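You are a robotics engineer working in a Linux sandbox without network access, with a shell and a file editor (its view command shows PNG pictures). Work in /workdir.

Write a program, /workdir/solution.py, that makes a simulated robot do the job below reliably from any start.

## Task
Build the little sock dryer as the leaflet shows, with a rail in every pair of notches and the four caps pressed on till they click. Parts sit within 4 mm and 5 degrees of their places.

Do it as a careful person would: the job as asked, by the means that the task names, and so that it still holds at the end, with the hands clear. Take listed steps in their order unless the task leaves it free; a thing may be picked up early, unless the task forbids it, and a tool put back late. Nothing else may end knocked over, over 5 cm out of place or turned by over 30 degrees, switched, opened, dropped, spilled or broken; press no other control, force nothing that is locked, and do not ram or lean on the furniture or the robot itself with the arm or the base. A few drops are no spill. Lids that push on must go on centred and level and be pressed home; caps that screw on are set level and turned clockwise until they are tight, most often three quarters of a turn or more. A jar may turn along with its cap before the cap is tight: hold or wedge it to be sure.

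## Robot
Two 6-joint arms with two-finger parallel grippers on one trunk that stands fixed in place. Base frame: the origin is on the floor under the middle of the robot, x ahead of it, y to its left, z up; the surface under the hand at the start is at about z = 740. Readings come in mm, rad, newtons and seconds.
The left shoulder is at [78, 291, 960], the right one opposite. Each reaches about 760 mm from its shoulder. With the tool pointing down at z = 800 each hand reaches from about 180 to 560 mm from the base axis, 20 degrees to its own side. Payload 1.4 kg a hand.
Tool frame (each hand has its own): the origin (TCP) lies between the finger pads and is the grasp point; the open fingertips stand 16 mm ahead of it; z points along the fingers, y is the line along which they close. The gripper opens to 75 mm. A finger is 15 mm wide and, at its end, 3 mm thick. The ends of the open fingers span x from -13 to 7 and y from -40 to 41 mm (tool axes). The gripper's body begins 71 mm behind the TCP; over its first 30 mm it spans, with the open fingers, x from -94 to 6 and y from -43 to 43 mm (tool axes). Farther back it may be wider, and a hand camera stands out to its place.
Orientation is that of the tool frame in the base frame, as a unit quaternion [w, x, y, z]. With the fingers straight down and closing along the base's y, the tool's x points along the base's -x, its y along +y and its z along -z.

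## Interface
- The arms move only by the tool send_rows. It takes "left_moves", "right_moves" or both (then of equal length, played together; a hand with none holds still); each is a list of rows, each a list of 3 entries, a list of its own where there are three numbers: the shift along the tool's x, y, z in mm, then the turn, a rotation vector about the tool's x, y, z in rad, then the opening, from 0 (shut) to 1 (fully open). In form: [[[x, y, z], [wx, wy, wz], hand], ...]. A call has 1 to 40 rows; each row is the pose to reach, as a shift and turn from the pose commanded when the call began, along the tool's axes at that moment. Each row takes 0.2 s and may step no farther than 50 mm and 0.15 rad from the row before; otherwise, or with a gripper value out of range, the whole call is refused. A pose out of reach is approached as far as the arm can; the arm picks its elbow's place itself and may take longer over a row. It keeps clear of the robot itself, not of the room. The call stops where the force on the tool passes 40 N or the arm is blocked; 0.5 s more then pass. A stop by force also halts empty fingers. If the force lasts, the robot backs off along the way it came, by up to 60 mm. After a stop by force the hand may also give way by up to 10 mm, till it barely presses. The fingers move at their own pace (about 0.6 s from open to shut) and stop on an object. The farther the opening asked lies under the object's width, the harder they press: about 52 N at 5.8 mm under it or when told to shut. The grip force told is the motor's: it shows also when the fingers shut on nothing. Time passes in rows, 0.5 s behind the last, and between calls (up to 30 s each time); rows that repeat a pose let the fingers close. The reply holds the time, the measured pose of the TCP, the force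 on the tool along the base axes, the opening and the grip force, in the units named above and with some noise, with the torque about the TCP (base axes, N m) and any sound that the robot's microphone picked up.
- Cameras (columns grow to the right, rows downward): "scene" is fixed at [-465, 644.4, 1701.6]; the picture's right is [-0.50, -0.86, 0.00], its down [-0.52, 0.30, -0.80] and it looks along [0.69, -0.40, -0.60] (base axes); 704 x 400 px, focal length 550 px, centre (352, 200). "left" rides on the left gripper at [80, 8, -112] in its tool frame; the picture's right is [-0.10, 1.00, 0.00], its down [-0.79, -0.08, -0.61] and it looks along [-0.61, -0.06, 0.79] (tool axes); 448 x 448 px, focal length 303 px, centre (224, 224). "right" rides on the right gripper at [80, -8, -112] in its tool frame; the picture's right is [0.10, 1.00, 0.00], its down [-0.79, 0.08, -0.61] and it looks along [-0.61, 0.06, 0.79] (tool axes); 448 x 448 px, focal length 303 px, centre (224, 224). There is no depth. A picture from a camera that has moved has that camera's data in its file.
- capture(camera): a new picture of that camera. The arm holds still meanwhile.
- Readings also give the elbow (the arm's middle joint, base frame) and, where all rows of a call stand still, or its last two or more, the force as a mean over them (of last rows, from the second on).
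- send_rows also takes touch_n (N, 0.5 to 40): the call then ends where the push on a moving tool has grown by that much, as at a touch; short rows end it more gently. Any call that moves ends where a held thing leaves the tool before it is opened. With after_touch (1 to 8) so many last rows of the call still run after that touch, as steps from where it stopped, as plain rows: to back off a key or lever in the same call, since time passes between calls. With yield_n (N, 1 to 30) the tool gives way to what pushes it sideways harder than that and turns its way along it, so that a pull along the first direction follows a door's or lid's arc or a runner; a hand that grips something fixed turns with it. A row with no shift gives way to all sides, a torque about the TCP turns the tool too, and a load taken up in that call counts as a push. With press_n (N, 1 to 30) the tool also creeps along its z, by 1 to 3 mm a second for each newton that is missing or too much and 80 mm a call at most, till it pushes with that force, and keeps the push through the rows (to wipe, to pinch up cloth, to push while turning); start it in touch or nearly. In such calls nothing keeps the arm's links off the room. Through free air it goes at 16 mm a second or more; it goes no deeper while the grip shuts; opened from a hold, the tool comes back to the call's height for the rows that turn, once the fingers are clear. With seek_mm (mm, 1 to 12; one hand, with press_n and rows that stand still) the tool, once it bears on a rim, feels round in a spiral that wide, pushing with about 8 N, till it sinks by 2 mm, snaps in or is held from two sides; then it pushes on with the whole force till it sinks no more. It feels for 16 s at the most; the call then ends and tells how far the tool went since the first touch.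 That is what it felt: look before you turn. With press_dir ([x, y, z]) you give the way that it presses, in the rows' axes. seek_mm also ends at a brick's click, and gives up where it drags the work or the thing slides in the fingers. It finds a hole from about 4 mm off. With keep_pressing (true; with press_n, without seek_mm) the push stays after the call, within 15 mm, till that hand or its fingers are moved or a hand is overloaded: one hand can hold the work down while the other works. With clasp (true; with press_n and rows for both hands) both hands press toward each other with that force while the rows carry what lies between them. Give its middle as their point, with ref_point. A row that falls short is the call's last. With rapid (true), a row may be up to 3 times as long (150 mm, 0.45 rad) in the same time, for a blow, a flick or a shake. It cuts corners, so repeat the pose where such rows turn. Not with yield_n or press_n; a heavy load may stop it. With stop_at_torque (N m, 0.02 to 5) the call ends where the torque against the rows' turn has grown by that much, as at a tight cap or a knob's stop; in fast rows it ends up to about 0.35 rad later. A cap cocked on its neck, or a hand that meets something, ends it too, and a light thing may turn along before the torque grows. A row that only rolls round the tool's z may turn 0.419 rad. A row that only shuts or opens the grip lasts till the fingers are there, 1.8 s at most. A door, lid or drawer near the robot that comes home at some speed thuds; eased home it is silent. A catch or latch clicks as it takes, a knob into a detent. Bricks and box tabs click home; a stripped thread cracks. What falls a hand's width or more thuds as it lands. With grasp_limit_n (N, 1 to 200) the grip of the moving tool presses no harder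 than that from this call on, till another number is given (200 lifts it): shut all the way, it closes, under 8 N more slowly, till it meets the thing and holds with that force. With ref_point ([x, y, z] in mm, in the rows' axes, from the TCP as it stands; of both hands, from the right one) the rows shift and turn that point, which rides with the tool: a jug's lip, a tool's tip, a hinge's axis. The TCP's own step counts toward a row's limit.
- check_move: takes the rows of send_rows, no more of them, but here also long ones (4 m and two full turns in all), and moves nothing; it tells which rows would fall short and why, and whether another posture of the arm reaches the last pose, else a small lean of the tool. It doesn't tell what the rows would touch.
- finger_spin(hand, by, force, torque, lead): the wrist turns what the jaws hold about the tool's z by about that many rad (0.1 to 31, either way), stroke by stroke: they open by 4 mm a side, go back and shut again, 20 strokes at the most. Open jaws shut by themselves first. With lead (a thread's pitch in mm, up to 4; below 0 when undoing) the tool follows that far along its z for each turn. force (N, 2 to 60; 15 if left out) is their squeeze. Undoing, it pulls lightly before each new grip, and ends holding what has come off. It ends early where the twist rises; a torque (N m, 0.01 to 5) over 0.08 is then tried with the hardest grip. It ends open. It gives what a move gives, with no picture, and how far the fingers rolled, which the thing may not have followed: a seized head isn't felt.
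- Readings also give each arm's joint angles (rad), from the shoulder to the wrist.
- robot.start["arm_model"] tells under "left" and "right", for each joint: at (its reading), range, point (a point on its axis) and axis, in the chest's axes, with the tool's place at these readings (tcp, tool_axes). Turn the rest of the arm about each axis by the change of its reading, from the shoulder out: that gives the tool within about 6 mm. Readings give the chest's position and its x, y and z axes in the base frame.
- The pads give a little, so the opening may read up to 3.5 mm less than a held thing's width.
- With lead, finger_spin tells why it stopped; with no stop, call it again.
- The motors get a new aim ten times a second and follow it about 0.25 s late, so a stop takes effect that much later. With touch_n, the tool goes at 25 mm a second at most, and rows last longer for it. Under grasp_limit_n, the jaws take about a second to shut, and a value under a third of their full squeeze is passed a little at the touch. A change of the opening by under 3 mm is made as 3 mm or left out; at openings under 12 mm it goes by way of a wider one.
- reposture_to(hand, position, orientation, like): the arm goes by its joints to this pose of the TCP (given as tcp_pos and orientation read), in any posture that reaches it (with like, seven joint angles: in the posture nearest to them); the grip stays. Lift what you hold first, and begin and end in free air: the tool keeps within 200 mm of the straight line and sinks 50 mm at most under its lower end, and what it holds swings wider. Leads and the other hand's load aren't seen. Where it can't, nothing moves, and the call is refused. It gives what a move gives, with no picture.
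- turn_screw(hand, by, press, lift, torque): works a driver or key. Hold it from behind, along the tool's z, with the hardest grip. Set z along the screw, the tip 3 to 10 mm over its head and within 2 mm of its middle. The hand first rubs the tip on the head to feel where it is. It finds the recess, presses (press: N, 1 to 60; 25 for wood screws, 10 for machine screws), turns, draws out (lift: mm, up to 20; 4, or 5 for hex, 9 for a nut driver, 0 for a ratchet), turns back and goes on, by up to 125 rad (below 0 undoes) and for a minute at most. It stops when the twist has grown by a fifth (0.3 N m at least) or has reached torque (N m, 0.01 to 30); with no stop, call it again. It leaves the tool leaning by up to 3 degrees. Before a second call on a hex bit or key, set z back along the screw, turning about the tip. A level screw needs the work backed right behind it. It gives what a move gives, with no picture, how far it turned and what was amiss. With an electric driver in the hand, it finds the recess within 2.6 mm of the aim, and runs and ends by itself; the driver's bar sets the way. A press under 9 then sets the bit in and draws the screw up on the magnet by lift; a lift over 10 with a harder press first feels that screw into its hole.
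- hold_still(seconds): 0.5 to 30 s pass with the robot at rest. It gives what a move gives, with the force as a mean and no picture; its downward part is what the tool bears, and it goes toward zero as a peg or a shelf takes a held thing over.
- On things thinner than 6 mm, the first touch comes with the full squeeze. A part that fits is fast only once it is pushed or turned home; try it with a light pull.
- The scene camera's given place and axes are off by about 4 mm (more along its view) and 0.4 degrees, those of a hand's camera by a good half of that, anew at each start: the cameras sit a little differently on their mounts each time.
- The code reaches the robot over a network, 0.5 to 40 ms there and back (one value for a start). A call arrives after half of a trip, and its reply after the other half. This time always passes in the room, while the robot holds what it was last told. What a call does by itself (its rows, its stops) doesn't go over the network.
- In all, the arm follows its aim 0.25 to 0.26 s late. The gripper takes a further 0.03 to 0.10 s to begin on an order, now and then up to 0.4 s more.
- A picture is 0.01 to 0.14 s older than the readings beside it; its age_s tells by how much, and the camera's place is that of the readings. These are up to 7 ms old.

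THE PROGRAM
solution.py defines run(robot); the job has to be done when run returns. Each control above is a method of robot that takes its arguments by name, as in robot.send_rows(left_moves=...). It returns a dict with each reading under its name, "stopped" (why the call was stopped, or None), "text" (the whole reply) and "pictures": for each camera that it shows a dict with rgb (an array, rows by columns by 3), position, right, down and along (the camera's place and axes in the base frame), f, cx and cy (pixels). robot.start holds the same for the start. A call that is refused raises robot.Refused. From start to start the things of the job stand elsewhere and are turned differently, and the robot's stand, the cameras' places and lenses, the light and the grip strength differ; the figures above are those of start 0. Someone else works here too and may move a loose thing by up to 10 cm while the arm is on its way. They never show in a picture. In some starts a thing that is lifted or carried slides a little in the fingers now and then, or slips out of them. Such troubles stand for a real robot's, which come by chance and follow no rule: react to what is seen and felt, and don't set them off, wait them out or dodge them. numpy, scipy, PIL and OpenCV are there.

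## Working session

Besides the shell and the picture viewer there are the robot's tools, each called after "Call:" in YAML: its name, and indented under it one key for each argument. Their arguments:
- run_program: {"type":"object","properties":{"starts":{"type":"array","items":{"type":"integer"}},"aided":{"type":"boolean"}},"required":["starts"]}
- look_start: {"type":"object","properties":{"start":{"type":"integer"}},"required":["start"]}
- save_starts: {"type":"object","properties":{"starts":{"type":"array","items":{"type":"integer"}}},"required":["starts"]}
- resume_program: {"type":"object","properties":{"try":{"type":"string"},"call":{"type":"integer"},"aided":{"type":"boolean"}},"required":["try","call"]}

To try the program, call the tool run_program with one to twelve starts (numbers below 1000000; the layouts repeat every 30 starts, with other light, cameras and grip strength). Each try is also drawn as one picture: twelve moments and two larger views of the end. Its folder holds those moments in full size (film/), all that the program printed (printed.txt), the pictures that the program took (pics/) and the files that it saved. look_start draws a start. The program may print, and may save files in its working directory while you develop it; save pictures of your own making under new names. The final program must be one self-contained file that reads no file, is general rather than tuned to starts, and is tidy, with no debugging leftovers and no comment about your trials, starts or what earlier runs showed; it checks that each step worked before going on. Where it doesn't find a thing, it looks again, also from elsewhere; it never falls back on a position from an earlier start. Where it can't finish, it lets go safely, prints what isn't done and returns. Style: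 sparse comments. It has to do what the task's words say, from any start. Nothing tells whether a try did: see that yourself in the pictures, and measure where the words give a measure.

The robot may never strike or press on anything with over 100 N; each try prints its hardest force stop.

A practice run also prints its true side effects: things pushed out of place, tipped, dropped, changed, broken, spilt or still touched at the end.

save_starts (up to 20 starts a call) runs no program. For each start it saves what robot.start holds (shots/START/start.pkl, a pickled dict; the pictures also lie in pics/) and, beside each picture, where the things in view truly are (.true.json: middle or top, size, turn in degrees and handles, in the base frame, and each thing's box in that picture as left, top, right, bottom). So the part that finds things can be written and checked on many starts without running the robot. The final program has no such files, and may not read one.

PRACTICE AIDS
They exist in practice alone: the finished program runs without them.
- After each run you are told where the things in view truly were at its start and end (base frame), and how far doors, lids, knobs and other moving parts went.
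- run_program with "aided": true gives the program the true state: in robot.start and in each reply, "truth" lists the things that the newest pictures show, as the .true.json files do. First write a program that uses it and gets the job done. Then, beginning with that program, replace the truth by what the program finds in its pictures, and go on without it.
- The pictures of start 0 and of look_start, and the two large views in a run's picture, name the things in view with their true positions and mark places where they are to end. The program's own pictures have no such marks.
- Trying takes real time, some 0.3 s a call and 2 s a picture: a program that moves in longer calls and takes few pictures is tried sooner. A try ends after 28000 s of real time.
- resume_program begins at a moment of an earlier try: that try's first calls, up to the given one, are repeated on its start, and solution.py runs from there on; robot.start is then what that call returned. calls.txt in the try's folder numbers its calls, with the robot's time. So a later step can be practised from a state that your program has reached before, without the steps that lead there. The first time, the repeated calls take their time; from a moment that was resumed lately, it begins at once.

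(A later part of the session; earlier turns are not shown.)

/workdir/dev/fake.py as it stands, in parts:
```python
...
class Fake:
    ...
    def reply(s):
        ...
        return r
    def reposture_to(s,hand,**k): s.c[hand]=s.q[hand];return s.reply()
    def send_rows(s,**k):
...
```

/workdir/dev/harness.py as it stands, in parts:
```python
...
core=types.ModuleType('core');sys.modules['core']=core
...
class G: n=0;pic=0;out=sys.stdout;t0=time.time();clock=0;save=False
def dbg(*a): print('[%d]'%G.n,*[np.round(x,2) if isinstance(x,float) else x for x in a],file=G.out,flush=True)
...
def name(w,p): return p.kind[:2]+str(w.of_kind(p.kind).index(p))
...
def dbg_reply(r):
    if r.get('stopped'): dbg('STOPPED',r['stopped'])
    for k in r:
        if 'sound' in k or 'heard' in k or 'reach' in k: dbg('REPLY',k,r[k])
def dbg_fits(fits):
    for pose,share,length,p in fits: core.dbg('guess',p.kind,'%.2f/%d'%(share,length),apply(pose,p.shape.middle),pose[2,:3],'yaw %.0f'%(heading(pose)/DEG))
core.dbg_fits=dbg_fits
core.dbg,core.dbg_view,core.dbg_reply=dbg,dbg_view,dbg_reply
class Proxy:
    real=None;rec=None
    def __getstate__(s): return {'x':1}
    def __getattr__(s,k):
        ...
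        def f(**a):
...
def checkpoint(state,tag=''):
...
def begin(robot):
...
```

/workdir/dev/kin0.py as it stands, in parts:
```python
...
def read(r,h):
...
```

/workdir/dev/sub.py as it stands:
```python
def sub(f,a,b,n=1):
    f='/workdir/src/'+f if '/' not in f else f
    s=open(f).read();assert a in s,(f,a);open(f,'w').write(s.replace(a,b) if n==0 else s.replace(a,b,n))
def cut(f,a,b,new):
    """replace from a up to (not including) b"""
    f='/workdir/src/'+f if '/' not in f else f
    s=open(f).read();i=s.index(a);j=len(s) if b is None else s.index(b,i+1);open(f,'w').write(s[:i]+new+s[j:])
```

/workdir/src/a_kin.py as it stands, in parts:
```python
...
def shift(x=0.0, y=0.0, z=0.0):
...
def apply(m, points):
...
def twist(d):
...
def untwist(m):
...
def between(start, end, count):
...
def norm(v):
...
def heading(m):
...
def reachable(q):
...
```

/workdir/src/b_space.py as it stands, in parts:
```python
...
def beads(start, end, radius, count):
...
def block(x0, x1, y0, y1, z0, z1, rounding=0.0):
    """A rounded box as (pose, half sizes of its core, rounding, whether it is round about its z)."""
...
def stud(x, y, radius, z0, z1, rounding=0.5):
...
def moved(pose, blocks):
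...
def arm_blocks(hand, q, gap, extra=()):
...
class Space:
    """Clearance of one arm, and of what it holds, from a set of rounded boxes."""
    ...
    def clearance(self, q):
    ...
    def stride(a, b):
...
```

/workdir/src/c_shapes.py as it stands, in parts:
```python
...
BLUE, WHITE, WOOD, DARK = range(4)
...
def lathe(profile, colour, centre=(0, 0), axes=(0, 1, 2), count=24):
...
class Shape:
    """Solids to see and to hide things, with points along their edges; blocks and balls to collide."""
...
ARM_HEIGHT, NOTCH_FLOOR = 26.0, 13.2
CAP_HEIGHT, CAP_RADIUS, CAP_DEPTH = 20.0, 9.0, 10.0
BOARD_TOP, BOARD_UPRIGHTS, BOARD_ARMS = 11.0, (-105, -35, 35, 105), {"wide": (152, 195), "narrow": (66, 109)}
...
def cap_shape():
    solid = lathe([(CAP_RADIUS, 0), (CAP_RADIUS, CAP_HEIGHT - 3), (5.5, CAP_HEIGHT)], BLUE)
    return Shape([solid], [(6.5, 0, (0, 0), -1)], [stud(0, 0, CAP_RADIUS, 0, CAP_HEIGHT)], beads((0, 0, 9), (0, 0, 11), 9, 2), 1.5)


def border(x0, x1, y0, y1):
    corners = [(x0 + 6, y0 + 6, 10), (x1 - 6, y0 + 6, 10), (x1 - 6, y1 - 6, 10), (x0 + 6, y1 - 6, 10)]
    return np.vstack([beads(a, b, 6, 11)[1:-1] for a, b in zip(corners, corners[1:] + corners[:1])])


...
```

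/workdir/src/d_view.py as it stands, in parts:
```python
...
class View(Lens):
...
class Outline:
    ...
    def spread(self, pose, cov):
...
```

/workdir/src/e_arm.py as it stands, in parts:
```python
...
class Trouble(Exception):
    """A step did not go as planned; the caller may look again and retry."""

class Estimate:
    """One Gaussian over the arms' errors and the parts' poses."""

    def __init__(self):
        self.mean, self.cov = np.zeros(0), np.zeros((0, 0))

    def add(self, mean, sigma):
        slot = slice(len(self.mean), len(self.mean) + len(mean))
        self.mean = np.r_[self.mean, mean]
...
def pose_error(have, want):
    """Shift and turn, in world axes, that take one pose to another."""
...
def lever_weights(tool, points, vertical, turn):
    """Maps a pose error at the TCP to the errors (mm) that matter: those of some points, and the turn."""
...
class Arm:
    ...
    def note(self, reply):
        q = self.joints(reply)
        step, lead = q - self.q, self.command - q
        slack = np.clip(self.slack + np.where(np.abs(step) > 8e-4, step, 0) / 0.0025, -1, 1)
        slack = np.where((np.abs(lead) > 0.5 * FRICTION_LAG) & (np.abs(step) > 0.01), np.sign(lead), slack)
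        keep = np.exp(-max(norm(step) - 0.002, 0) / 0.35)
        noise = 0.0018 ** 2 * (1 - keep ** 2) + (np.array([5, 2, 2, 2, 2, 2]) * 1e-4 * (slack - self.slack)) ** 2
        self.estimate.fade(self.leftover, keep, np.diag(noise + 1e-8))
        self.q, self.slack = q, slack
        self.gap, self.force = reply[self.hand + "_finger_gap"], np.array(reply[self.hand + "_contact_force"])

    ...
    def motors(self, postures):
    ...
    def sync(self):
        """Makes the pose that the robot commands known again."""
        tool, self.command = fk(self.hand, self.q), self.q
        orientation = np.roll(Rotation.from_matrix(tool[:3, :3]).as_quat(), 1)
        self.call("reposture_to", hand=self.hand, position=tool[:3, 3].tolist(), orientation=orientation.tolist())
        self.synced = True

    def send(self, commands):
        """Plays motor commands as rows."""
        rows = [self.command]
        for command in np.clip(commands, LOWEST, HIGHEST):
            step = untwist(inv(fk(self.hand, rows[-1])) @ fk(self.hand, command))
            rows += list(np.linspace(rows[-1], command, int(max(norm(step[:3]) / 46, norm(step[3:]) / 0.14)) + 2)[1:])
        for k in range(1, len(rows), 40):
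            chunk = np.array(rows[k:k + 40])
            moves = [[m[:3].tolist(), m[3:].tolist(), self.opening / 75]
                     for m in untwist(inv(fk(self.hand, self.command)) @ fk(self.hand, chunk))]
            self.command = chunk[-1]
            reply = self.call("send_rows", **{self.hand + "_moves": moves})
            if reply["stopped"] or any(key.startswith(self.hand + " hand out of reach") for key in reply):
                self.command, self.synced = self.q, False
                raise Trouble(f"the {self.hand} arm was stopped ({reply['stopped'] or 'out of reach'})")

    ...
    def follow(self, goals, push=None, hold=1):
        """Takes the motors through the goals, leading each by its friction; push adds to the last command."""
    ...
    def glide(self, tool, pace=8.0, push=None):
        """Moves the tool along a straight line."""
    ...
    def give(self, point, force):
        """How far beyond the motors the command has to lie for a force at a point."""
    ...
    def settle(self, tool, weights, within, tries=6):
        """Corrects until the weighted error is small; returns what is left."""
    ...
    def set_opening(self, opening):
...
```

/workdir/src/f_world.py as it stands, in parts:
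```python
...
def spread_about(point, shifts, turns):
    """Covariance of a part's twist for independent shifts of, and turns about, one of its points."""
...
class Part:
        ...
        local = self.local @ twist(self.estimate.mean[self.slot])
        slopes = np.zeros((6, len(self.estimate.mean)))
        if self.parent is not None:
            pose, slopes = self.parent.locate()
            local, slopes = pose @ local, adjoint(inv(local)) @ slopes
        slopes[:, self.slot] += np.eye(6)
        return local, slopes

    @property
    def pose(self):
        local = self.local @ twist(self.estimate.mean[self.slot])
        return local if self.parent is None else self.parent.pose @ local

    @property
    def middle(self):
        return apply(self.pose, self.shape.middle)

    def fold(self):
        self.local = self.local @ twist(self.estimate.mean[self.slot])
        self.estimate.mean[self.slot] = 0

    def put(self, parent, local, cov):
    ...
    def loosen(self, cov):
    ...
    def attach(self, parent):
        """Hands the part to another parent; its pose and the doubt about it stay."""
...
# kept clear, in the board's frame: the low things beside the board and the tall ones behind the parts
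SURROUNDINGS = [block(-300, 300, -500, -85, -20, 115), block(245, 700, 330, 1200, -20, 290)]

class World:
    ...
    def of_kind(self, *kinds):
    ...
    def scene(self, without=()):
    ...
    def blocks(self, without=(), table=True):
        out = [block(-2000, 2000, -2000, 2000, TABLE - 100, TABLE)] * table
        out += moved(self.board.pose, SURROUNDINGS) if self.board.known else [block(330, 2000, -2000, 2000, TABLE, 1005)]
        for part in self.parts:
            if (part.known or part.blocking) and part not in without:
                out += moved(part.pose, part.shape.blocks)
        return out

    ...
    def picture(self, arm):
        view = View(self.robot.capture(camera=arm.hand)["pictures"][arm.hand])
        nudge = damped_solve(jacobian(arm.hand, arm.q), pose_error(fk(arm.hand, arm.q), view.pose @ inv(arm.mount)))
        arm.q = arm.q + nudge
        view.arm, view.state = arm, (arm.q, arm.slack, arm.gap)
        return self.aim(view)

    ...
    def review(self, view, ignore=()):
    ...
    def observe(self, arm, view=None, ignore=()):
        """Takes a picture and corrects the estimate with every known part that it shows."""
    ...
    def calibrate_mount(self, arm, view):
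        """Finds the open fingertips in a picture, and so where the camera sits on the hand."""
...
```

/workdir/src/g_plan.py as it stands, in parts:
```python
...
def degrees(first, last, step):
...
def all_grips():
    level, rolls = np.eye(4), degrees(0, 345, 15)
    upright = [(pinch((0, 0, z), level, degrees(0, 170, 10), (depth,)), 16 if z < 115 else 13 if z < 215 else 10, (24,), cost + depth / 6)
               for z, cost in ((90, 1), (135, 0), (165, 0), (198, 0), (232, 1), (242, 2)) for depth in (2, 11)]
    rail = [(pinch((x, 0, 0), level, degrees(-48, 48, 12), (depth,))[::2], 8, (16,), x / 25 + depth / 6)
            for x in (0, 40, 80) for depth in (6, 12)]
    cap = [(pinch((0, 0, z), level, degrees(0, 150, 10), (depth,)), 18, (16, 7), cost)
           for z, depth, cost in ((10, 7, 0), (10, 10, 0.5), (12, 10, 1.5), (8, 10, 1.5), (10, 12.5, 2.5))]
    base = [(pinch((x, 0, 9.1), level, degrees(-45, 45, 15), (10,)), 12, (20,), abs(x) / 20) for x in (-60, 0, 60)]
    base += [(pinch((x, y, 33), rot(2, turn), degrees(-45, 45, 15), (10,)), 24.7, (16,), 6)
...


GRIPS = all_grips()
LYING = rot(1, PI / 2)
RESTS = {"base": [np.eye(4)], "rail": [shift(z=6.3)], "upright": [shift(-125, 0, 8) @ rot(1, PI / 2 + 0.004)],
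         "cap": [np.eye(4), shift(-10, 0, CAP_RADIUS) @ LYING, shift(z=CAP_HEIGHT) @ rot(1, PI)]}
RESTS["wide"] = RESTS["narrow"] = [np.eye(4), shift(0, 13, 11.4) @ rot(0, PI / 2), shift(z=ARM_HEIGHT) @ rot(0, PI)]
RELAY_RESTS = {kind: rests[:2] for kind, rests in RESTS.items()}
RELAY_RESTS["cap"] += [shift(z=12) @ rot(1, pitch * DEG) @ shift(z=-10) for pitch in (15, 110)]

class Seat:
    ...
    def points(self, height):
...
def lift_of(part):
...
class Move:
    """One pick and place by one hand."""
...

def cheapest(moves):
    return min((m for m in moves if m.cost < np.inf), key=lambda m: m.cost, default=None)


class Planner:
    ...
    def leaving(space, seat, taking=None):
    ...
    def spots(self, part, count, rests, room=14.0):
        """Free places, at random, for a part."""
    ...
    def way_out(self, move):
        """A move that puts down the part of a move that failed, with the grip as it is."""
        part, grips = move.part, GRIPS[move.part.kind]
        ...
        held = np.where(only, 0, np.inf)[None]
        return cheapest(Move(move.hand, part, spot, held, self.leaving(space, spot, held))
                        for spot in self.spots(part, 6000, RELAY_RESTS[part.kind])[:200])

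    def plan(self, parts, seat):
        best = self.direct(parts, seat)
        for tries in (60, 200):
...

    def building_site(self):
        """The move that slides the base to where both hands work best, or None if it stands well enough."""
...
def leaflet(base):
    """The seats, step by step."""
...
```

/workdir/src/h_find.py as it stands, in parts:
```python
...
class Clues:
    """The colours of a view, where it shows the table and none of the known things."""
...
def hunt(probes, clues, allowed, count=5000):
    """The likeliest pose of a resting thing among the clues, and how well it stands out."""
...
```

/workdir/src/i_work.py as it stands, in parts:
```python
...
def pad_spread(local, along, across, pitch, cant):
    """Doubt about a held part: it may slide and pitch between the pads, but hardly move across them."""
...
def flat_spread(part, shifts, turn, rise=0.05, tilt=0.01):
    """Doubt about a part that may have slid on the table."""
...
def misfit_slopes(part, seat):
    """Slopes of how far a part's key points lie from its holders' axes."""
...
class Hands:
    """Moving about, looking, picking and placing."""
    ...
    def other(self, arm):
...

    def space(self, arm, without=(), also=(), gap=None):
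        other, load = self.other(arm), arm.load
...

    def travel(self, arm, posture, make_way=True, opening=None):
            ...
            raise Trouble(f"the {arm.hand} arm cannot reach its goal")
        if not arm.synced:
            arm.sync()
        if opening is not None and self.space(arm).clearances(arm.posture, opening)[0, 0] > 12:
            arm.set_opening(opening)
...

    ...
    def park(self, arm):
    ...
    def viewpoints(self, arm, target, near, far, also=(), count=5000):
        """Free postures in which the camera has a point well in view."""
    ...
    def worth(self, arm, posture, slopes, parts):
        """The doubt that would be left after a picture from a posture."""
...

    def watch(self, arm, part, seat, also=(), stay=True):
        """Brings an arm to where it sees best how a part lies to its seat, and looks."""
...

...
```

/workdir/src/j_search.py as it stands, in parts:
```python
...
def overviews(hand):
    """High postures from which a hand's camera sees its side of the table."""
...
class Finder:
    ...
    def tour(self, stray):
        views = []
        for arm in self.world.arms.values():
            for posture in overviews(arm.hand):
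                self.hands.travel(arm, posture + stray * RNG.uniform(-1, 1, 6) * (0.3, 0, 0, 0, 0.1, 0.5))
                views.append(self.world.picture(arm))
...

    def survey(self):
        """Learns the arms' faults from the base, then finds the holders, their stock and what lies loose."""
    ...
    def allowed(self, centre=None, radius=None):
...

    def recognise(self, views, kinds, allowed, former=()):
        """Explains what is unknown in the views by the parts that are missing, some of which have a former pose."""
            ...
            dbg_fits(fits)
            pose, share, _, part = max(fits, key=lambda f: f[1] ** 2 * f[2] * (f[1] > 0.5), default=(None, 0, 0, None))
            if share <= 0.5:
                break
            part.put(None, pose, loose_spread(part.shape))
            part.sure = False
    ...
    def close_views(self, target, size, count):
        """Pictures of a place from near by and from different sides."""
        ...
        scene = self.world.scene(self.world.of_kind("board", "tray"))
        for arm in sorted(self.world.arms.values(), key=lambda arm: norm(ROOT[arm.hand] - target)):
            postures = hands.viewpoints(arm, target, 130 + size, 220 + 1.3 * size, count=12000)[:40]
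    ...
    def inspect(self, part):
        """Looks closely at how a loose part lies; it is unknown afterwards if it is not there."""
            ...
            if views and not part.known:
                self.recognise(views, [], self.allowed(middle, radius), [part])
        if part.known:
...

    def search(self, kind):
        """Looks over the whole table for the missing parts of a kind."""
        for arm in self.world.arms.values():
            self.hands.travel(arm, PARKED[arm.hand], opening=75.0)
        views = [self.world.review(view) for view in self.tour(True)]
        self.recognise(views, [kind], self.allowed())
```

View /workdir/v/m.png

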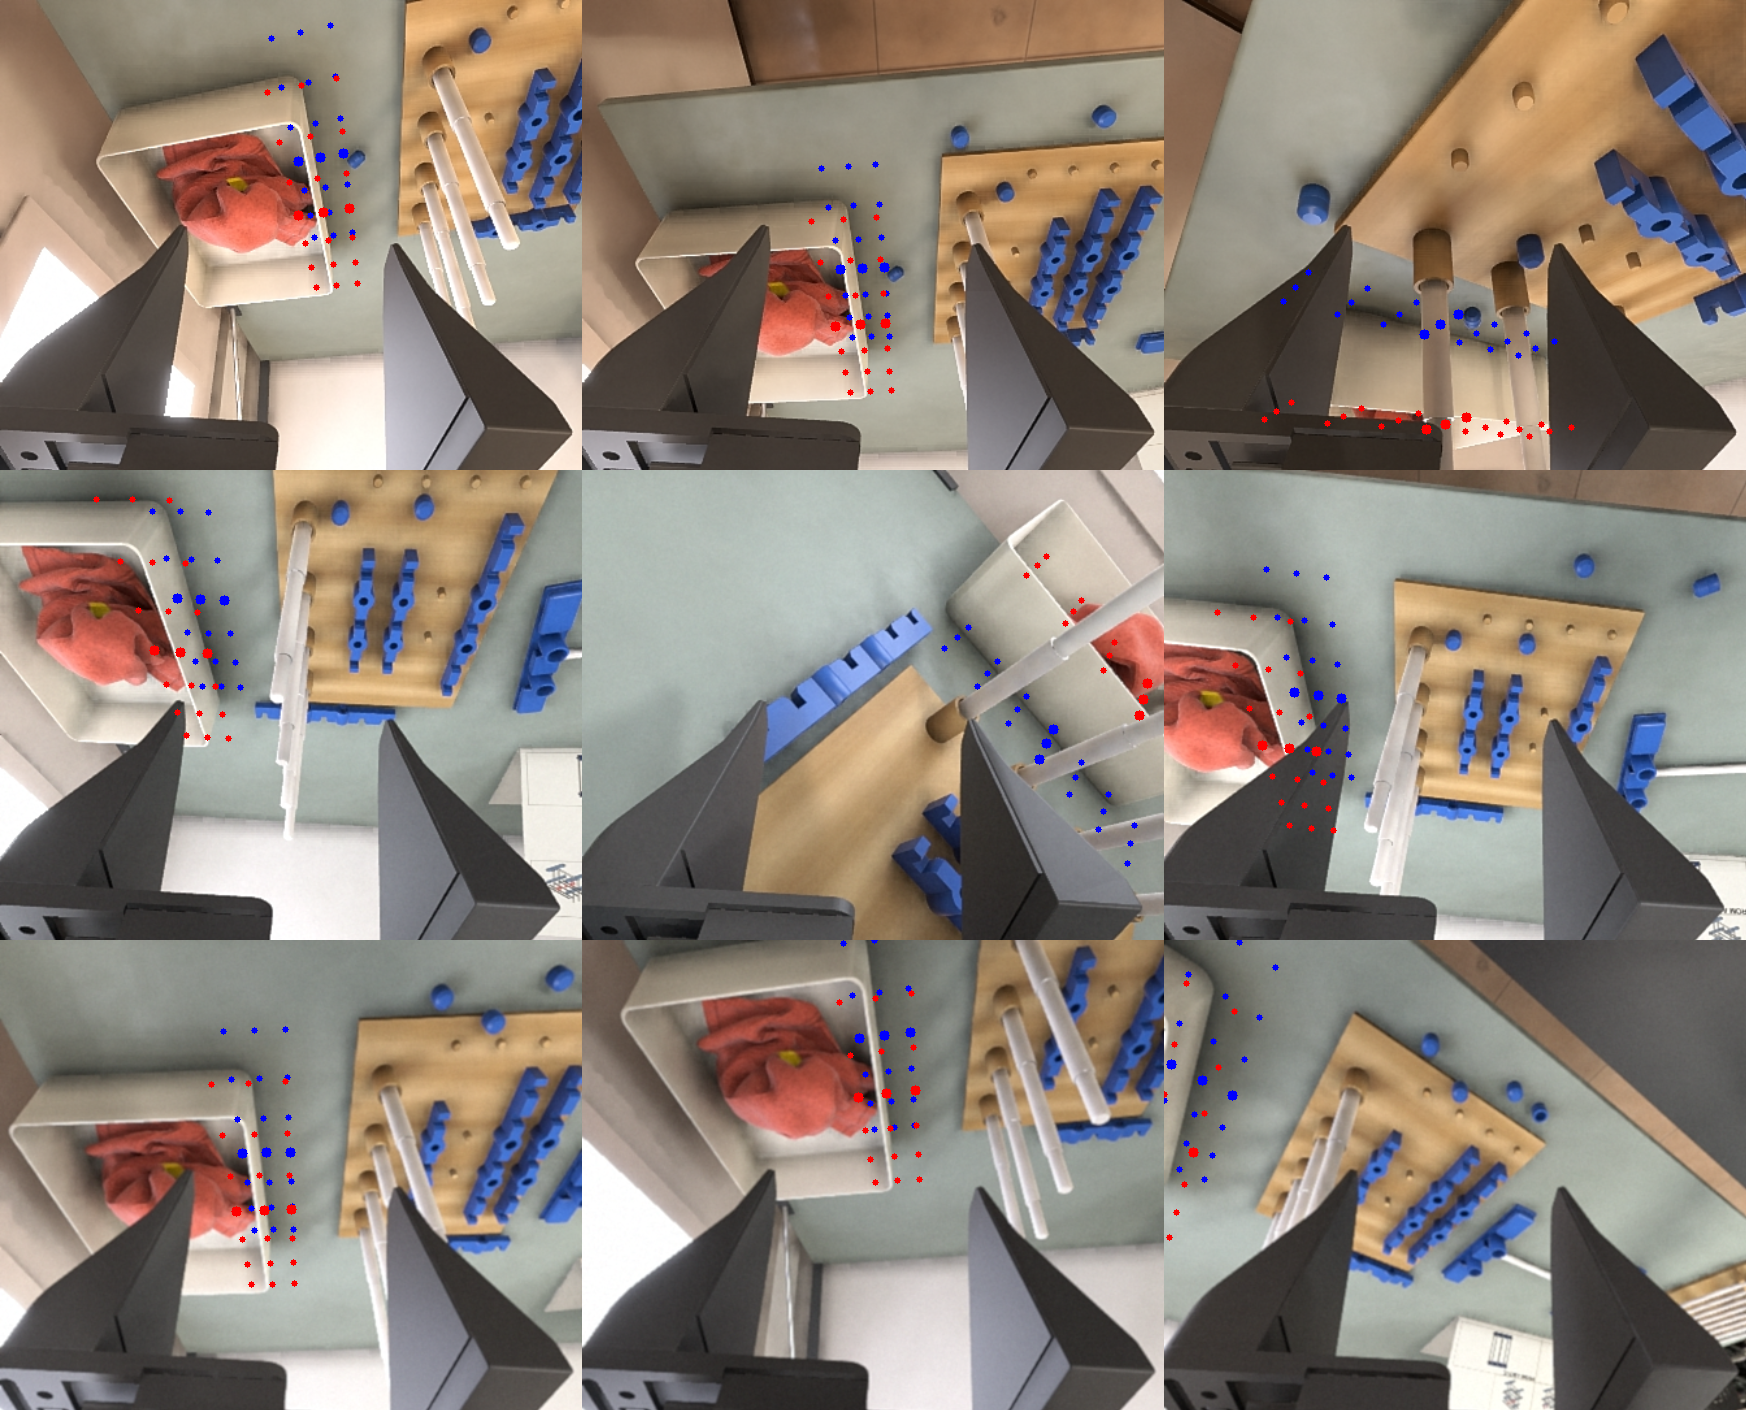

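```bash
cd /workdir && python - <<'E'
exec(open('/workdir/dev/sub.py').read())
sub('c_shapes.py','CAP_HEIGHT, CAP_RADIUS, CAP_DEPTH = 20.0, 9.0, 10.0','CAP_HEIGHT, CAP_RADIUS, CAP_DEPTH = 19.0, 8.4, 9.0')
cut('c_shapes.py','    solid = lathe([(CAP_RADIUS','def border','''    solid = lathe([(8.1, 0), (CAP_RADIUS, 9), (CAP_RADIUS, 15.7), (5.4, CAP_HEIGHT)], BLUE)
    return Shape([solid], [(6.3, 0, (0, 0), -1)], [stud(0, 0, CAP_RADIUS, 0, CAP_HEIGHT)], beads((0, 0, 8.4), (0, 0, 10.6), 8.4, 2), 1.5)


''')
sub('f_world.py','block(-300, 300, -500, -85, -20, 115)','block(-140, 220, -500, -119, -20, 108)')
sub('g_plan.py','(depth,)), 18, (16, 7), cost)','(depth,)), 2 * CAP_RADIUS, (16, 7), cost)')
sub('g_plan.py','((10, 7, 0), (10, 10, 0.5), (12, 10, 1.5), (8, 10, 1.5), (10, 12.5, 2.5))','((11, 7, 0), (11, 10, 0.5), (13, 10, 1.5), (8, 10, 1.5), (10, 12.5, 2.5))')
sub('g_plan.py','shift(-10, 0, CAP_RADIUS) @ LYING','shift(-9.5, 0, CAP_RADIUS) @ LYING')
sub('g_plan.py','shift(z=12) @ rot(1, pitch * DEG) @ shift(z=-10)','shift(z=11.3) @ rot(1, pitch * DEG) @ shift(z=-9.5)')
# search
sub('j_search.py','def recognise(self, views, kinds, allowed, former=()):','def recognise(self, views, kinds, allowed, former=(), least=0.3):')
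cut('j_search.py','            pose, share, _, part = max(fits','            part.put(None, pose, loose','''            fits = [(pose, share - 0.03 * max(TABLE - 2 - apply(pose, p.shape.corners)[:, 2].min(), 0), length, p)
                    for pose, share, length, p in fits]
            fits = [f for f in fits if f[1] > least and f[2] > 50]
            if not fits:
                break
            pose, _, _, part = max(fits, key=lambda f: f[1] ** 2 * f[2])
''')
sub('j_search.py','radius), [part])','radius), [part], 0.5)')
sub('j_search.py','''        for arm in sorted(self.world.arms.values(), key=lambda arm: norm(ROOT[arm.hand] - target)):''','''        for arm in sorted(hands.free_arms(), key=lambda arm: norm(ROOT[arm.hand] - target)):''')
sub('j_search.py','''        for arm in self.world.arms.values():
            for posture in overviews(arm.hand):
                self.hands.travel(arm, posture + stray * RNG.uniform(-1, 1, 6) * (0.3, 0, 0, 0, 0.1, 0.5))''','''        for arm in self.hands.free_arms():
            for posture in overviews(arm.hand):
                posture = posture + stray * RNG.uniform(-1, 1, 6) * (0.3, 0, 0, 0, 0.1, 0.5)
                if self.hands.space(arm, gap=75.0).clearance(posture)[0] < 20:
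                    continue
                self.hands.travel(arm, posture, opening=75.0)''')
cut('j_search.py','    def search(self, kind)',None,'''    def search(self, kind):
        """Looks over the whole table for the missing parts of a kind."""
        views = [self.world.review(view) for view in self.tour(True)]
        self.recognise(views, [kind], self.allowed())

    def find_base(self):
        """Finds the base again, with what stands on it, after it has been moved."""
        world, base = self.world, self.world.base
        former = base.pose
        for attempt in range(3):
            views = self.tour(True) if attempt else self.close_views(base.middle, 250, 2)
            clues = [Clues(view, world.scene([p for p in world.parts if base in (p, p.parent)] + [world.board, world.tray])) for view in views]
            pose, score = hunt(PROBES["base"][0], clues, self.allowed(base.middle, 200))
            if score > 0.5:
                base.put(None, pose @ rot(2, PI * (pose[:3, 0] @ former[:3, 0] < 0)), spread_about((0, 0, 0), (4, 4, 0.1), (0.02, 0.02, 1.5)))
                if max(world.review(view) and (base.match or 0) for view in views) > world.GOOD_MATCH:
                    return
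        raise Trouble("the base is not to be found")
''')
# world
sub('f_world.py','''        for part in self.parts:
            part.match, part.seen = None, 0.0
        parts = [p for p in self.parts if p.known and p not in ignore]
''','''        for part in set(self.parts) - set(ignore):
            part.match, part.seen = None, 0.0
        parts = [p for p in self.parts if p.known and p not in ignore]
''')
sub('f_world.py','''    def fold(self):''','''    @property
    def missed(self):
        """Whether the last picture should have shown it and did not."""
        return self.match is not None and self.match < 0.4 and self.seen > 45

    def fold(self):''')
# arm
sub('e_arm.py','''class Estimate:''','''class Stopped(Trouble):
    """The robot ended a move early."""


class BaseMoved(Trouble):
    """The base is not where it was."""


class Estimate:''')
sub('e_arm.py','''raise Trouble(f"the {self.hand} arm was stopped''','''raise Stopped(f"the {self.hand} arm was stopped''')
sub('e_arm.py','''        rows = [self.command]
''','''        if not self.synced:
            self.sync()
        rows = [self.command]
''')
sub('e_arm.py','''orientation=orientation.tolist())''','''orientation=orientation.tolist(), like=self.readings)''')
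sub('e_arm.py','''        self.q, self.slack = q, slack
''','''        self.q, self.slack, self.readings = q, slack, list(reply[self.hand + "_joint angles"])
''')
sub('i_work.py','''        if not arm.synced:
            arm.sync()
''','')
sub('i_work.py','''    def space(self''','''    def free_arms(self):
        return [arm for arm in self.arms.values() if arm.load is None]

    def space(self''')
cut('i_work.py','    def watch(self',None,'''    def look(self, arm, part, spread):
        """Takes a picture; if a part is not where it should be, seeks it there within a spread."""
        view = self.world.observe(arm)
        if part.missed:
            part.loosen(spread)
            self.world.observe(arm, view, [p for p in self.world.parts if p is not part])

    def watch(self, arm, part, seat, also=(), stay=True):
        """Brings an arm to where it sees best how a part lies to its seat."""
        slopes, parts = misfit_slopes(part, seat), [part] + [holder for holder, _ in seat.holders]
        target = seat.points(seat.height(part)).mean(0)
        size = 130 + 1.1 * np.ptp(seat.keys[:, 0])
        postures = list(self.viewpoints(arm, target, size, size + 170, also)[:16])
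        if stay and self.space(arm, also=also).clearance(arm.posture)[0] > 20:
            postures.append(arm.posture)
        costs = [self.worth(arm, q, slopes, parts) + Space.stride(arm.posture, q) / 12000 for q in postures]
        for k in np.argsort(costs)[:3]:
            try:
                if np.abs(postures[k] - arm.posture).max() > 0.01:
                    self.travel(arm, postures[k], False, 75.0)
                dbg("watch expects %.2f of" % costs[k], len(costs))
                return
            except Trouble:
                continue

    def doubt(self, part, seat):
        return doubt(misfit_slopes(part, seat), self.estimate.cov)

    def measure(self, arm, part, seat, also, wanted=0.5):
        """Looks until it is known well enough how a held part lies to its seat."""
        base, slid, confirmed = self.world.base, pad_spread(part.local, 5, 0.3, 6, 0.5), False
        for look in range(4):
            if look:
                self.watch(self.other(arm), part, seat, also, look == 1)
            self.look(self.other(arm) if look else arm, part, slid)
            confirmed |= any((p.match or 0) > self.world.GOOD_MATCH and p.seen > 100 for p, _ in seat.holders)
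            dbg("doubt %.2f" % self.doubt(part, seat), "misfit", seat.misfit(part))
            if base.missed and base.seen > 300 and not confirmed:
                raise BaseMoved("the base was moved")
            if confirmed and self.doubt(part, seat) < wanted * (1 + 0.6 * look):
                return
        if self.doubt(part, seat) > 2.5:
            raise Trouble(f"the {part.kind} cannot be seen over its place")

    def examine(self, part, seat, first):
        """How a part that nobody holds lies to its seat, or None if it is not seen there."""
        arms = [first, self.other(first)]
        for look in range(5):
            arm = arms[look % 2]
            if look > 1:
                self.watch(arm, part, seat, stay=False)
            self.look(arm, part, spread_about(part.shape.middle, 5, 3))
            dbg("examine %.2f" % self.doubt(part, seat), seat.misfit(part))
            if look and self.doubt(part, seat) < 0.8 + 0.1 * look:
                return seat.misfit(part)
        return None

    # -- taking

    def take(self, move):
        arm, part = self.arms[move.hand], move.part

        def tool(back=0.0):
            return part.pose @ move.from_twin @ move.grip @ shift(z=-back)

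        self.travel(arm, ik(arm.hand, tool(move.standoff + 12)), opening=move.opening)
        self.world.observe(arm)
        if part.missed:
            part.sure = False
            raise (BaseMoved if part is self.world.base else Trouble)(f"the {part.kind} is not where it was")
        within = np.clip((move.opening - move.width) / 4.5, 1.0, 2.3)
        weights = np.diag([1, 1, 0.7, 30, 30, 30])
        arm.glide(tool(move.standoff - 6))
        arm.settle(tool(move.standoff - 6), weights, within, 4)
        arm.glide(tool(), 5.0)
        arm.settle(tool(), weights, within, 3)
        dbg("take at", pose_error(arm.pose, tool()) * [1, 1, 1, 57, 57, 57])
        slip = untwist(inv(arm.pose) @ tool()) * (1, 0, 1, 0, 1, 0)
        arm.set_opening(0.0)
        dbg("gap", arm.gap, move.width)
        if not -4.5 < arm.gap - move.width < 2.5:
            part.sure = False
            arm.set_opening(move.opening)
            arm.glide(arm.pose @ shift(z=-move.standoff))
            raise Trouble(f"the {part.kind} was not gripped")
        local = twist(slip) @ inv(move.to_twin @ move.grip)
        part.put(arm, local, pad_spread(local, 1.3, 0.5, 1.3, 0.6))
        arm.load = part

    def lift(self, arm, height):
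        arm.glide(shift(z=height) @ arm.pose, 6.0)

    # -- leaving

    def holding(self, move, height):
        """The tool pose that holds the part at a height over its seat."""
        return move.seat.pose(height) @ inv(move.part.local)

    def lower(self, move, height, stride):
        """Guides the part down to a height over its seat, pushing harder where it sticks."""
        arm, part, seat = self.arms[move.hand], move.part, move.seat
        force = 0.0
        for _ in range(40):
            now = seat.height(part)
            if now < height + 1.5:
                return True
            push = arm.give(seat.points(now).mean(0), -force * seat.pose()[:3, 2])
            try:
                arm.glide(self.holding(move, max(now - (stride if force == 0 else 5), height - 1)), 4.0, push)
            except Stopped:
                if arm.gap < move.width - 5:
                    raise
                return False
            dbg("lower %.1f -> %.1f F %.0f" % (now, seat.height(part), force), seat.misfit(part), "f", arm.force)
            if now - seat.height(part) > 1.5:
                force = max(force - 1, 0) * (now - seat.height(part) < 8)
            elif force >= seat.force:
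                return False
            else:
                force = min(1.5 * force + 3, seat.force)
        return False

    def insert(self, move):
        arm, part, seat = self.arms[move.hand], move.part, move.seat
        self.travel(arm, ik(arm.hand, self.holding(move, seat.above)))
        if seat.height(part) > seat.entry + 22:
            arm.glide(self.holding(move, seat.entry + 16))
        part.loosen(pad_spread(part.local, 0.7, 0.1, 0.7, 0.1))
        tools = [self.holding(move, h) for h in np.linspace(0, seat.entry + 12, 3)] + [self.holding(move, 0) @ shift(z=-move.standoff - 20)]
        swept = [b for q in ik(arm.hand, np.array(tools)) if reachable(q) for b in arm_blocks(arm.hand, q, move.opening)]
        for attempt in range(3):
            self.measure(arm, part, seat, swept)
            hover = self.holding(move, seat.entry + 5)
            arm.glide(hover, 4.0)
            dbg("hover", seat.misfit(part))
            weights = lever_weights(hover, apply(part.pose, seat.keys), 0.3, 35)
            left = arm.settle(hover, weights, 0.9, 8)
            dbg("settle %.2f" % left, seat.misfit(part))
            if self.lower(move, seat.entry - 7, 12):
                break
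            dbg("STUCK", self.world.observe(self.other(arm)) and seat.misfit(part))
            arm.glide(self.holding(move, seat.entry + 12))
            self.jostled(move)
        else:
            raise Trouble(f"the {part.kind} does not go in")
        self.lower(move, -2.5 - 6 * (part.kind == "cap"), 22)
        self.jostled(move)
        dbg("pressed", self.world.observe(self.other(arm)) and seat.misfit(part))
        self.release(move)

    def put_down(self, move):
        arm, part = self.arms[move.hand], move.part
        self.travel(arm, ik(arm.hand, self.holding(move, move.seat.above)))
        self.look(arm, part, pad_spread(part.local, 5, 0.3, 6, 0.5))
        arm.glide(self.holding(move, 9))
        arm.settle(self.holding(move, 6), np.diag([0.4, 0.4, 1, 30, 30, 30]), 2.0, 3)
        for _ in range(3):
            if move.seat.height(part) > 0.5:
                arm.glide(self.holding(move, -2), 3.0)
        dbg("put down", move.seat.height(part))
        self.release(move)
        part.sure = False

    def jostled(self, move):
        base = self.world.base
        base.loosen(flat_spread(base, 1.0, 0.4))
        move.part.loosen(pad_spread(move.part.local, 1.0, 0.15, 1.0, 0.3))
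        for holder, _ in move.seat.holders:
            if holder.kind == "upright":
                holder.loosen(spread_about((0, 0, 15), 0.1, 0.3))

    def release(self, move):
        arm, part = self.arms[move.hand], move.part
        arm.follow([arm.q], np.zeros(6))
        arm.set_opening(move.opening)
        arm.load = None
        part.attach(self.world.base if move.seat.holders else None)
        part.loosen(spread_about(part.shape.middle, 1.0, 0.8))
        arm.glide(arm.pose @ shift(z=-move.standoff - 8), 6.0)

    def slide(self, move):
        arm, base = self.arms[move.hand], move.part
        self.take(move)
        try:
            way = ik(arm.hand, shift(z=1) @ between(base.pose, move.seat.final, 40) @ inv(base.local))
            if reachable(way).all():
                arm.follow(arm.motors(way)[1:])
        finally:
            dbg("slid", untwist(inv(move.seat.final) @ base.pose) * [1, 1, 1, 57, 57, 57])
            flat = shift(*base.pose[:2, 3], TABLE) @ rot(2, heading(base.pose))
            self.release(move)
            base.put(None, flat, 0)
            base.loosen(flat_spread(base, 5, 2.5))
''')
cut('g_plan.py','''        return cheapest(Move(move.hand, part, spot, held''','    def plan(self','''        moves = (Move(move.hand, part, spot, held, self.leaving(space, spot, held))
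                 for spot in self.spots(part, 6000, RELAY_RESTS[part.kind])[:200])
        if out := cheapest(moves):
            out.seat.final = out.seat.final @ out.to_twin @ inv(move.to_twin)
            out.to_twin = move.to_twin
        return out

''')
sub('/workdir/dev/harness.py','''        if 'sound' in k or 'heard' in k or 'reach' in k: dbg''','''        if k not in('clock','stopped','text','pictures') and not re.match('(left|right)_|chest',k): dbg''')
E
cat > src/k_build.py <<'E'
# ---------------------------------------------------------------- the job

def sits_well(misfit):
    return misfit is not None and (np.abs(misfit) < (3.6, 3, 2.2, 3, 3)).all()


class Builder:
    def __init__(self, robot):
        self.world = World(robot)
        self.hands, self.planner = Hands(self.world), Planner(self.world)
        self.finder, self.steps = Finder(self.hands), leaflet(self.world.base)
        self.move = None

    def build(self):
        self.wake()
        self.finder.survey()
        self.set_up_base()
        self.assemble()

    def assemble(self):
        while seat := self.next_seat():
            dbg_check(self, seat.kind)
            self.fill(seat)

    def wake(self):
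        for arm in self.world.arms.values():
            self.world.calibrate_mount(arm, View(self.world.robot.start["pictures"][arm.hand]))
            arm.follow(np.linspace(arm.q, arm.q - (0, 0.25, 0, 0, 0, 0), 5)[1:])
            self.hands.park(arm)

    def set_up_base(self):
        for attempt in range(3):
            try:
                move = self.planner.building_site()
                if move is None:
                    return
                self.hands.slide(move)
            except Trouble as trouble:
                dbg("TROUBLE", trouble)
            self.finder.find_base()

    def next_seat(self):
        """The empty seat of the earliest step that lies farthest from the hand that will likely fill it."""
        for step in self.steps:
            if empty := [seat for seat in step if seat.part is None]:
                source = self.world.tray if step[0].kind == "rail" else self.world.board
                root = min(ROOT.values(), key=lambda r: norm(r - source.middle))
                return max(empty, key=lambda seat: norm(seat.pose()[:3, 3] - root))
        return None

    def supply(self, kind):
        """The parts of a kind that are free and have been seen well."""
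        free = [p for p in self.world.of_kind(kind) if p.seat is None]
        for attempt in range(4):
            for part in free:
                if part.known and not part.sure:
                    self.finder.inspect(part)
            known = [p for p in free if p.known]
            if len(known) == len(free) or (known and attempt):
                return known
            self.finder.search(kind)
        raise Trouble(f"no {kind} is to be found")

    def fill(self, seat):
        for attempt in range(10):
            try:
                self.tidy_up()
                self.move = self.planner.plan(self.supply(seat.kind), seat)
                if self.move is None:
                    raise Trouble(f"no way was found to bring a {seat.kind} to its place")
                dbg_move(self.world, self.move)
                self.carry_out(self.move)
                if seat.part:
                    return
            except BaseMoved:
                self.finder.find_base()
            except Trouble as trouble:
                dbg("TROUBLE", trouble)
                last = trouble
                if self.move:
                    self.move.shun()
        raise Trouble(f"a {seat.kind} could not be put in its place")

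    def carry_out(self, move):
        hands, arm, part, seat = self.hands, self.world.arms[move.hand], move.part, move.seat
        height = lift_of(part)
        hands.take(move)
        hands.lift(arm, height)
        if not seat.holders:
            return hands.put_down(move)
        try:
            hands.insert(move)
        except BaseMoved:
            self.finder.find_base()
            hands.insert(move)
        misfit = hands.examine(part, seat, arm)
        if not sits_well(misfit):
            dbg("FORCED", misfit)
        seat.part, part.seat = part, seat

    def tidy_up(self):
        """Frees the hands after a move that failed."""
        for arm in self.world.arms.values():
            part = arm.load
            if part is not None and arm.gap < self.move.width - 5:
                dbg("DROPPED")
                arm.load, part.known = None, False
                part.attach(None)
            elif part is not None:
                move = self.planner.way_out(self.move)
                if move is None:
                    raise Trouble(f"there is no room to put the {part.kind} down")
                self.hands.put_down(move)
E
python - <<'E'
exec(open('/workdir/dev/sub.py').read())
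sub('g_plan.py','''

def cheapest(moves):''','''
    def shun(self):
        """Makes this grip and those like it less welcome."""
        tools = GRIPS[self.part.kind].tools
        apart = norm(untwist(inv(self.grip) @ tools) * (1, 1, 1, 50, 50, 50))
        self.part.shunned = self.part.shunned + 1 + 4 * np.exp(-(apart / 20) ** 2)


def cheapest(moves):''')
sub('/workdir/dev/harness.py','core.dbg_fits=dbg_fits','''core.dbg_fits=dbg_fits
def dbg_move(W,m):
    a=m.part.pose@m.from_twin@m.grip;b=m.seat.pose()@m.to_twin@m.grip;ti=lambda x:np.degrees(np.arccos(-x[2,2]))
    dbg('MOVE',m.hand,name(W,m.part),'RELAY' if isinstance(m.seat,Spot) else '','cost %.1f w %.0f tilt %.0f>%.0f'%(m.cost,m.width,ti(a),ti(b)),'at',(m.to_twin@m.grip)[:3,3],'to',m.seat.pose()[:3,3])
core.dbg_move=dbg_move;core.dbg_check=lambda *a:checkpoint(*a)''')
sub('/workdir/dev/fake.py',"def reposture_to(s,hand,**k)","def reposture_to(s,hand,like=0,**k)")
E
cat > solution.py <<'E'
exec(open('/workdir/dev/lib.py').read())
def run(robot):
    robot,n=begin(robot)
    try:
        B=Builder(robot);B.build();checkpoint(B,'END')
    except Exception: traceback.print_exc(file=G.out);traceback.print_exc()
E
sh dev/s1a.sh 2>&1 | grep -v anchor | cut -c1-420
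```

```text
[23] holder tray 2.37383 [519.  470.2 740. ] -164.04
[23] holder board 2.5841038 [ 488.5 -217.7  740. ] -0.05
0 43s edge 263.0 board [ 492.  -217.4] ba0 [536. 167. 761.] y-171 [0. 0. 1.] | tr0 [517. 467. 747.] y-164 [-0. -0.  1.] | na0 [639. -83. 763.] y-86 [0. 0. 1.] | ca0 [ 493. -303.  750.] y-52 [-0.9 -0.  -0.4] | ca1 [ 312. -231.  750.] y-63 [ 0. -0.  1.] | ca2 [ 374. -179.  758.] y74 [ 0.  0. -1.] | ca3 [303. -92. 750.] y154 [-0.1 -0.   1. ] UNKNOWN []
[23] holder tray 2.0625863 [439.  442.8 740. ] -178.02
[23] holder board 2.6477423 [ 443.1 -368.2  740. ] -1.63
8 35s edge 213.0 board [ 445.6 -369.8] ba0 [485.  62. 761.] y102 [0. 0. 1.] | tr0 [438. 441. 747.] y-177 [-0. -0.  1.] | wi0 [ 623. -344.  756.] y-92 [ 0.  -0.2  1. ] | ca0 [ 335. -333.  760.] y-30 [ 0.  0. -1.] | ca1 [ 332. -256.  761.] y-43 [0.1 0.  1. ] | ca2 [ 254. -217.  748.] y-87 [ 0.1 -0.  -1. ] | ca3 [261. -99. 747.] y-11 [-1.  -0.  -0.1] UNKNOWN []
[23] holder tray 2.482224 [530.  458.5 740. ] 169.85
[23] holder board 3.4914932 [ 493.5 -309.1  740. ] 1.76
12 31s edge 258.0 board [ 498.4 -310.9] ba0 [528.  96. 761.] y91 [-0. -0.  1.] | tr0 [528. 459. 747.] y171 [-0. -0.  1.] | ca0 [ 355. -308.  761.] y-39 [0.2 0.1 1. ] | ca1 [ 302. -215.  751.] y-18 [ 0.2 -0.   1. ] | ca2 [ 346. -167.  759.] y79 [-0.  0. -1.] | ca3 [ 380. -214.  760.] y-19 [ 0.1 -0.  -1. ] UNKNOWN []
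[23] holder tray 2.9485533 [518.4 405.8 740. ] 178.32
[23] holder board 3.595806 [ 514.3 -413.3  740. ] 5.57
15 32s edge 263.0 board [ 518.4 -415.2] ba0 [545.  17. 761.] y81 [-0. -0.  1.] | tr0 [518. 405. 747.] y179 [ 0. -0.  1.] | ca0 [ 379. -410.  762.] y-82 [0.1 0.1 1. ] | ca1 [ 330. -277.  750.] y-50 [0.1 0.1 1. ] | ca2 [ 326. -240.  750.] y-18 [0.2 0.1 1. ] | ca3 [ 366. -258.  761.] y103 [-0.1  0.   1. ] UNKNOWN []
[23] holder tray 1.3609117 [434.6 549.8 740. ] -8.83
[23] holder board 3.3062105 [ 446.2 -220.1  740. ] 0.32
17 42s edge 218.0 board [ 453.7 -219. ] ba0 [484. 198. 761.] y92 [-0. -0.  1.] | tr0 [435. 553. 747.] y-9 [-0.  0.  1.] | na1 [632. -56. 753.] y-92 [0. 1. 0.] | ca0 [ 294. -129.  759.] y-64 [ 0. -0. -1.] | ca1 [263. -40. 753.] y-66 [-1.  -0.   0.1] | ca2 [ 275. -178.  749.] y102 [-0.1  0.  -1. ] | ca3 [264. -78. 750.] y-104 [ 0.1 -0.   1. ] UNKNOWN []
[23] holder tray 2.8641276 [488.6 398.4 740. ] 170.81
[23] holder board 3.1167908 [ 443.6 -368.3  740. ] 0.01
25 39s edge 218.0 board [ 447.1 -371. ] ba0 [488.  56. 761.] y-76 [-0.  0.  1.] | tr0 [487. 400. 747.] y171 [-0. -0.  1.] | na1 [ 633. -357.  751.] y99 [ 0.  1. -0.] | ca0 [ 274. -369.  749.] y-71 [ 0.3 -0.2 -0.9] | ca1 [ 221. -268.  751.] y71 [-0.1 -0.1 -1. ] | ca2 [ 346. -275.  759.] y-85 [ 0. -0. -1.] | ca3 [ 282. -136.  749.] y-41 [ 0.1 -0.   1. ] UNKNOWN []
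[23] holder tray 1.5936725 [486.9 515.3 740. ] 5.33
[23] holder board 3.126518 [ 483.8 -318.2  740. ] 1.22
22 35s edge 253.0 board [ 482.1 -319.7] ba0 [546. 107. 761.] y105 [0. 0. 1.] | tr0 [484. 513. 747.] y6 [-0.  0.  1.] | ca0 [ 342. -310.  762.] y172 [-0. -0.  1.] | ca1 [ 296. -155.  748.] y-51 [0. 0. 1.] | ca2 [ 328. -121.  757.] y-56 [ 0.  -0.1 -1. ] | ca3 [ 335. -165.  757.] y-13 [ 0.1 -0.1 -1. ] UNKNOWN []
[23] holder tray 3.3696127 [515.2 348.9 740. ] -166.18
[23] holder board 2.0829241 [ 544.7 -365.   740. ] 2.28
5 42s edge 313.0 board [ 547.6 -366.1] ba0 [595.  44. 761.] y2 [-0. -0.  1.] | tr0 [513. 348. 747.] y-166 [-0. -0.  1.] | wi1 [ 696. -131.  761.] y-159 [0.1 0.1 1. ] | na0 [ 619. -311.  764.] y-168 [0. 0. 1.] | ca0 [ 326. -213.  751.] y177 [ 0.1 -0.1  1. ] | ca1 [ 367. -320.  749.] y119 [-0.  0. -1.] | ca2 [ 364. -388.  752.] y-83 [0.  0.1 1. ] | ca3 [ 349. -101.  749.] y-47 [0.1 0.1 1. ] UNKNOWN []
```

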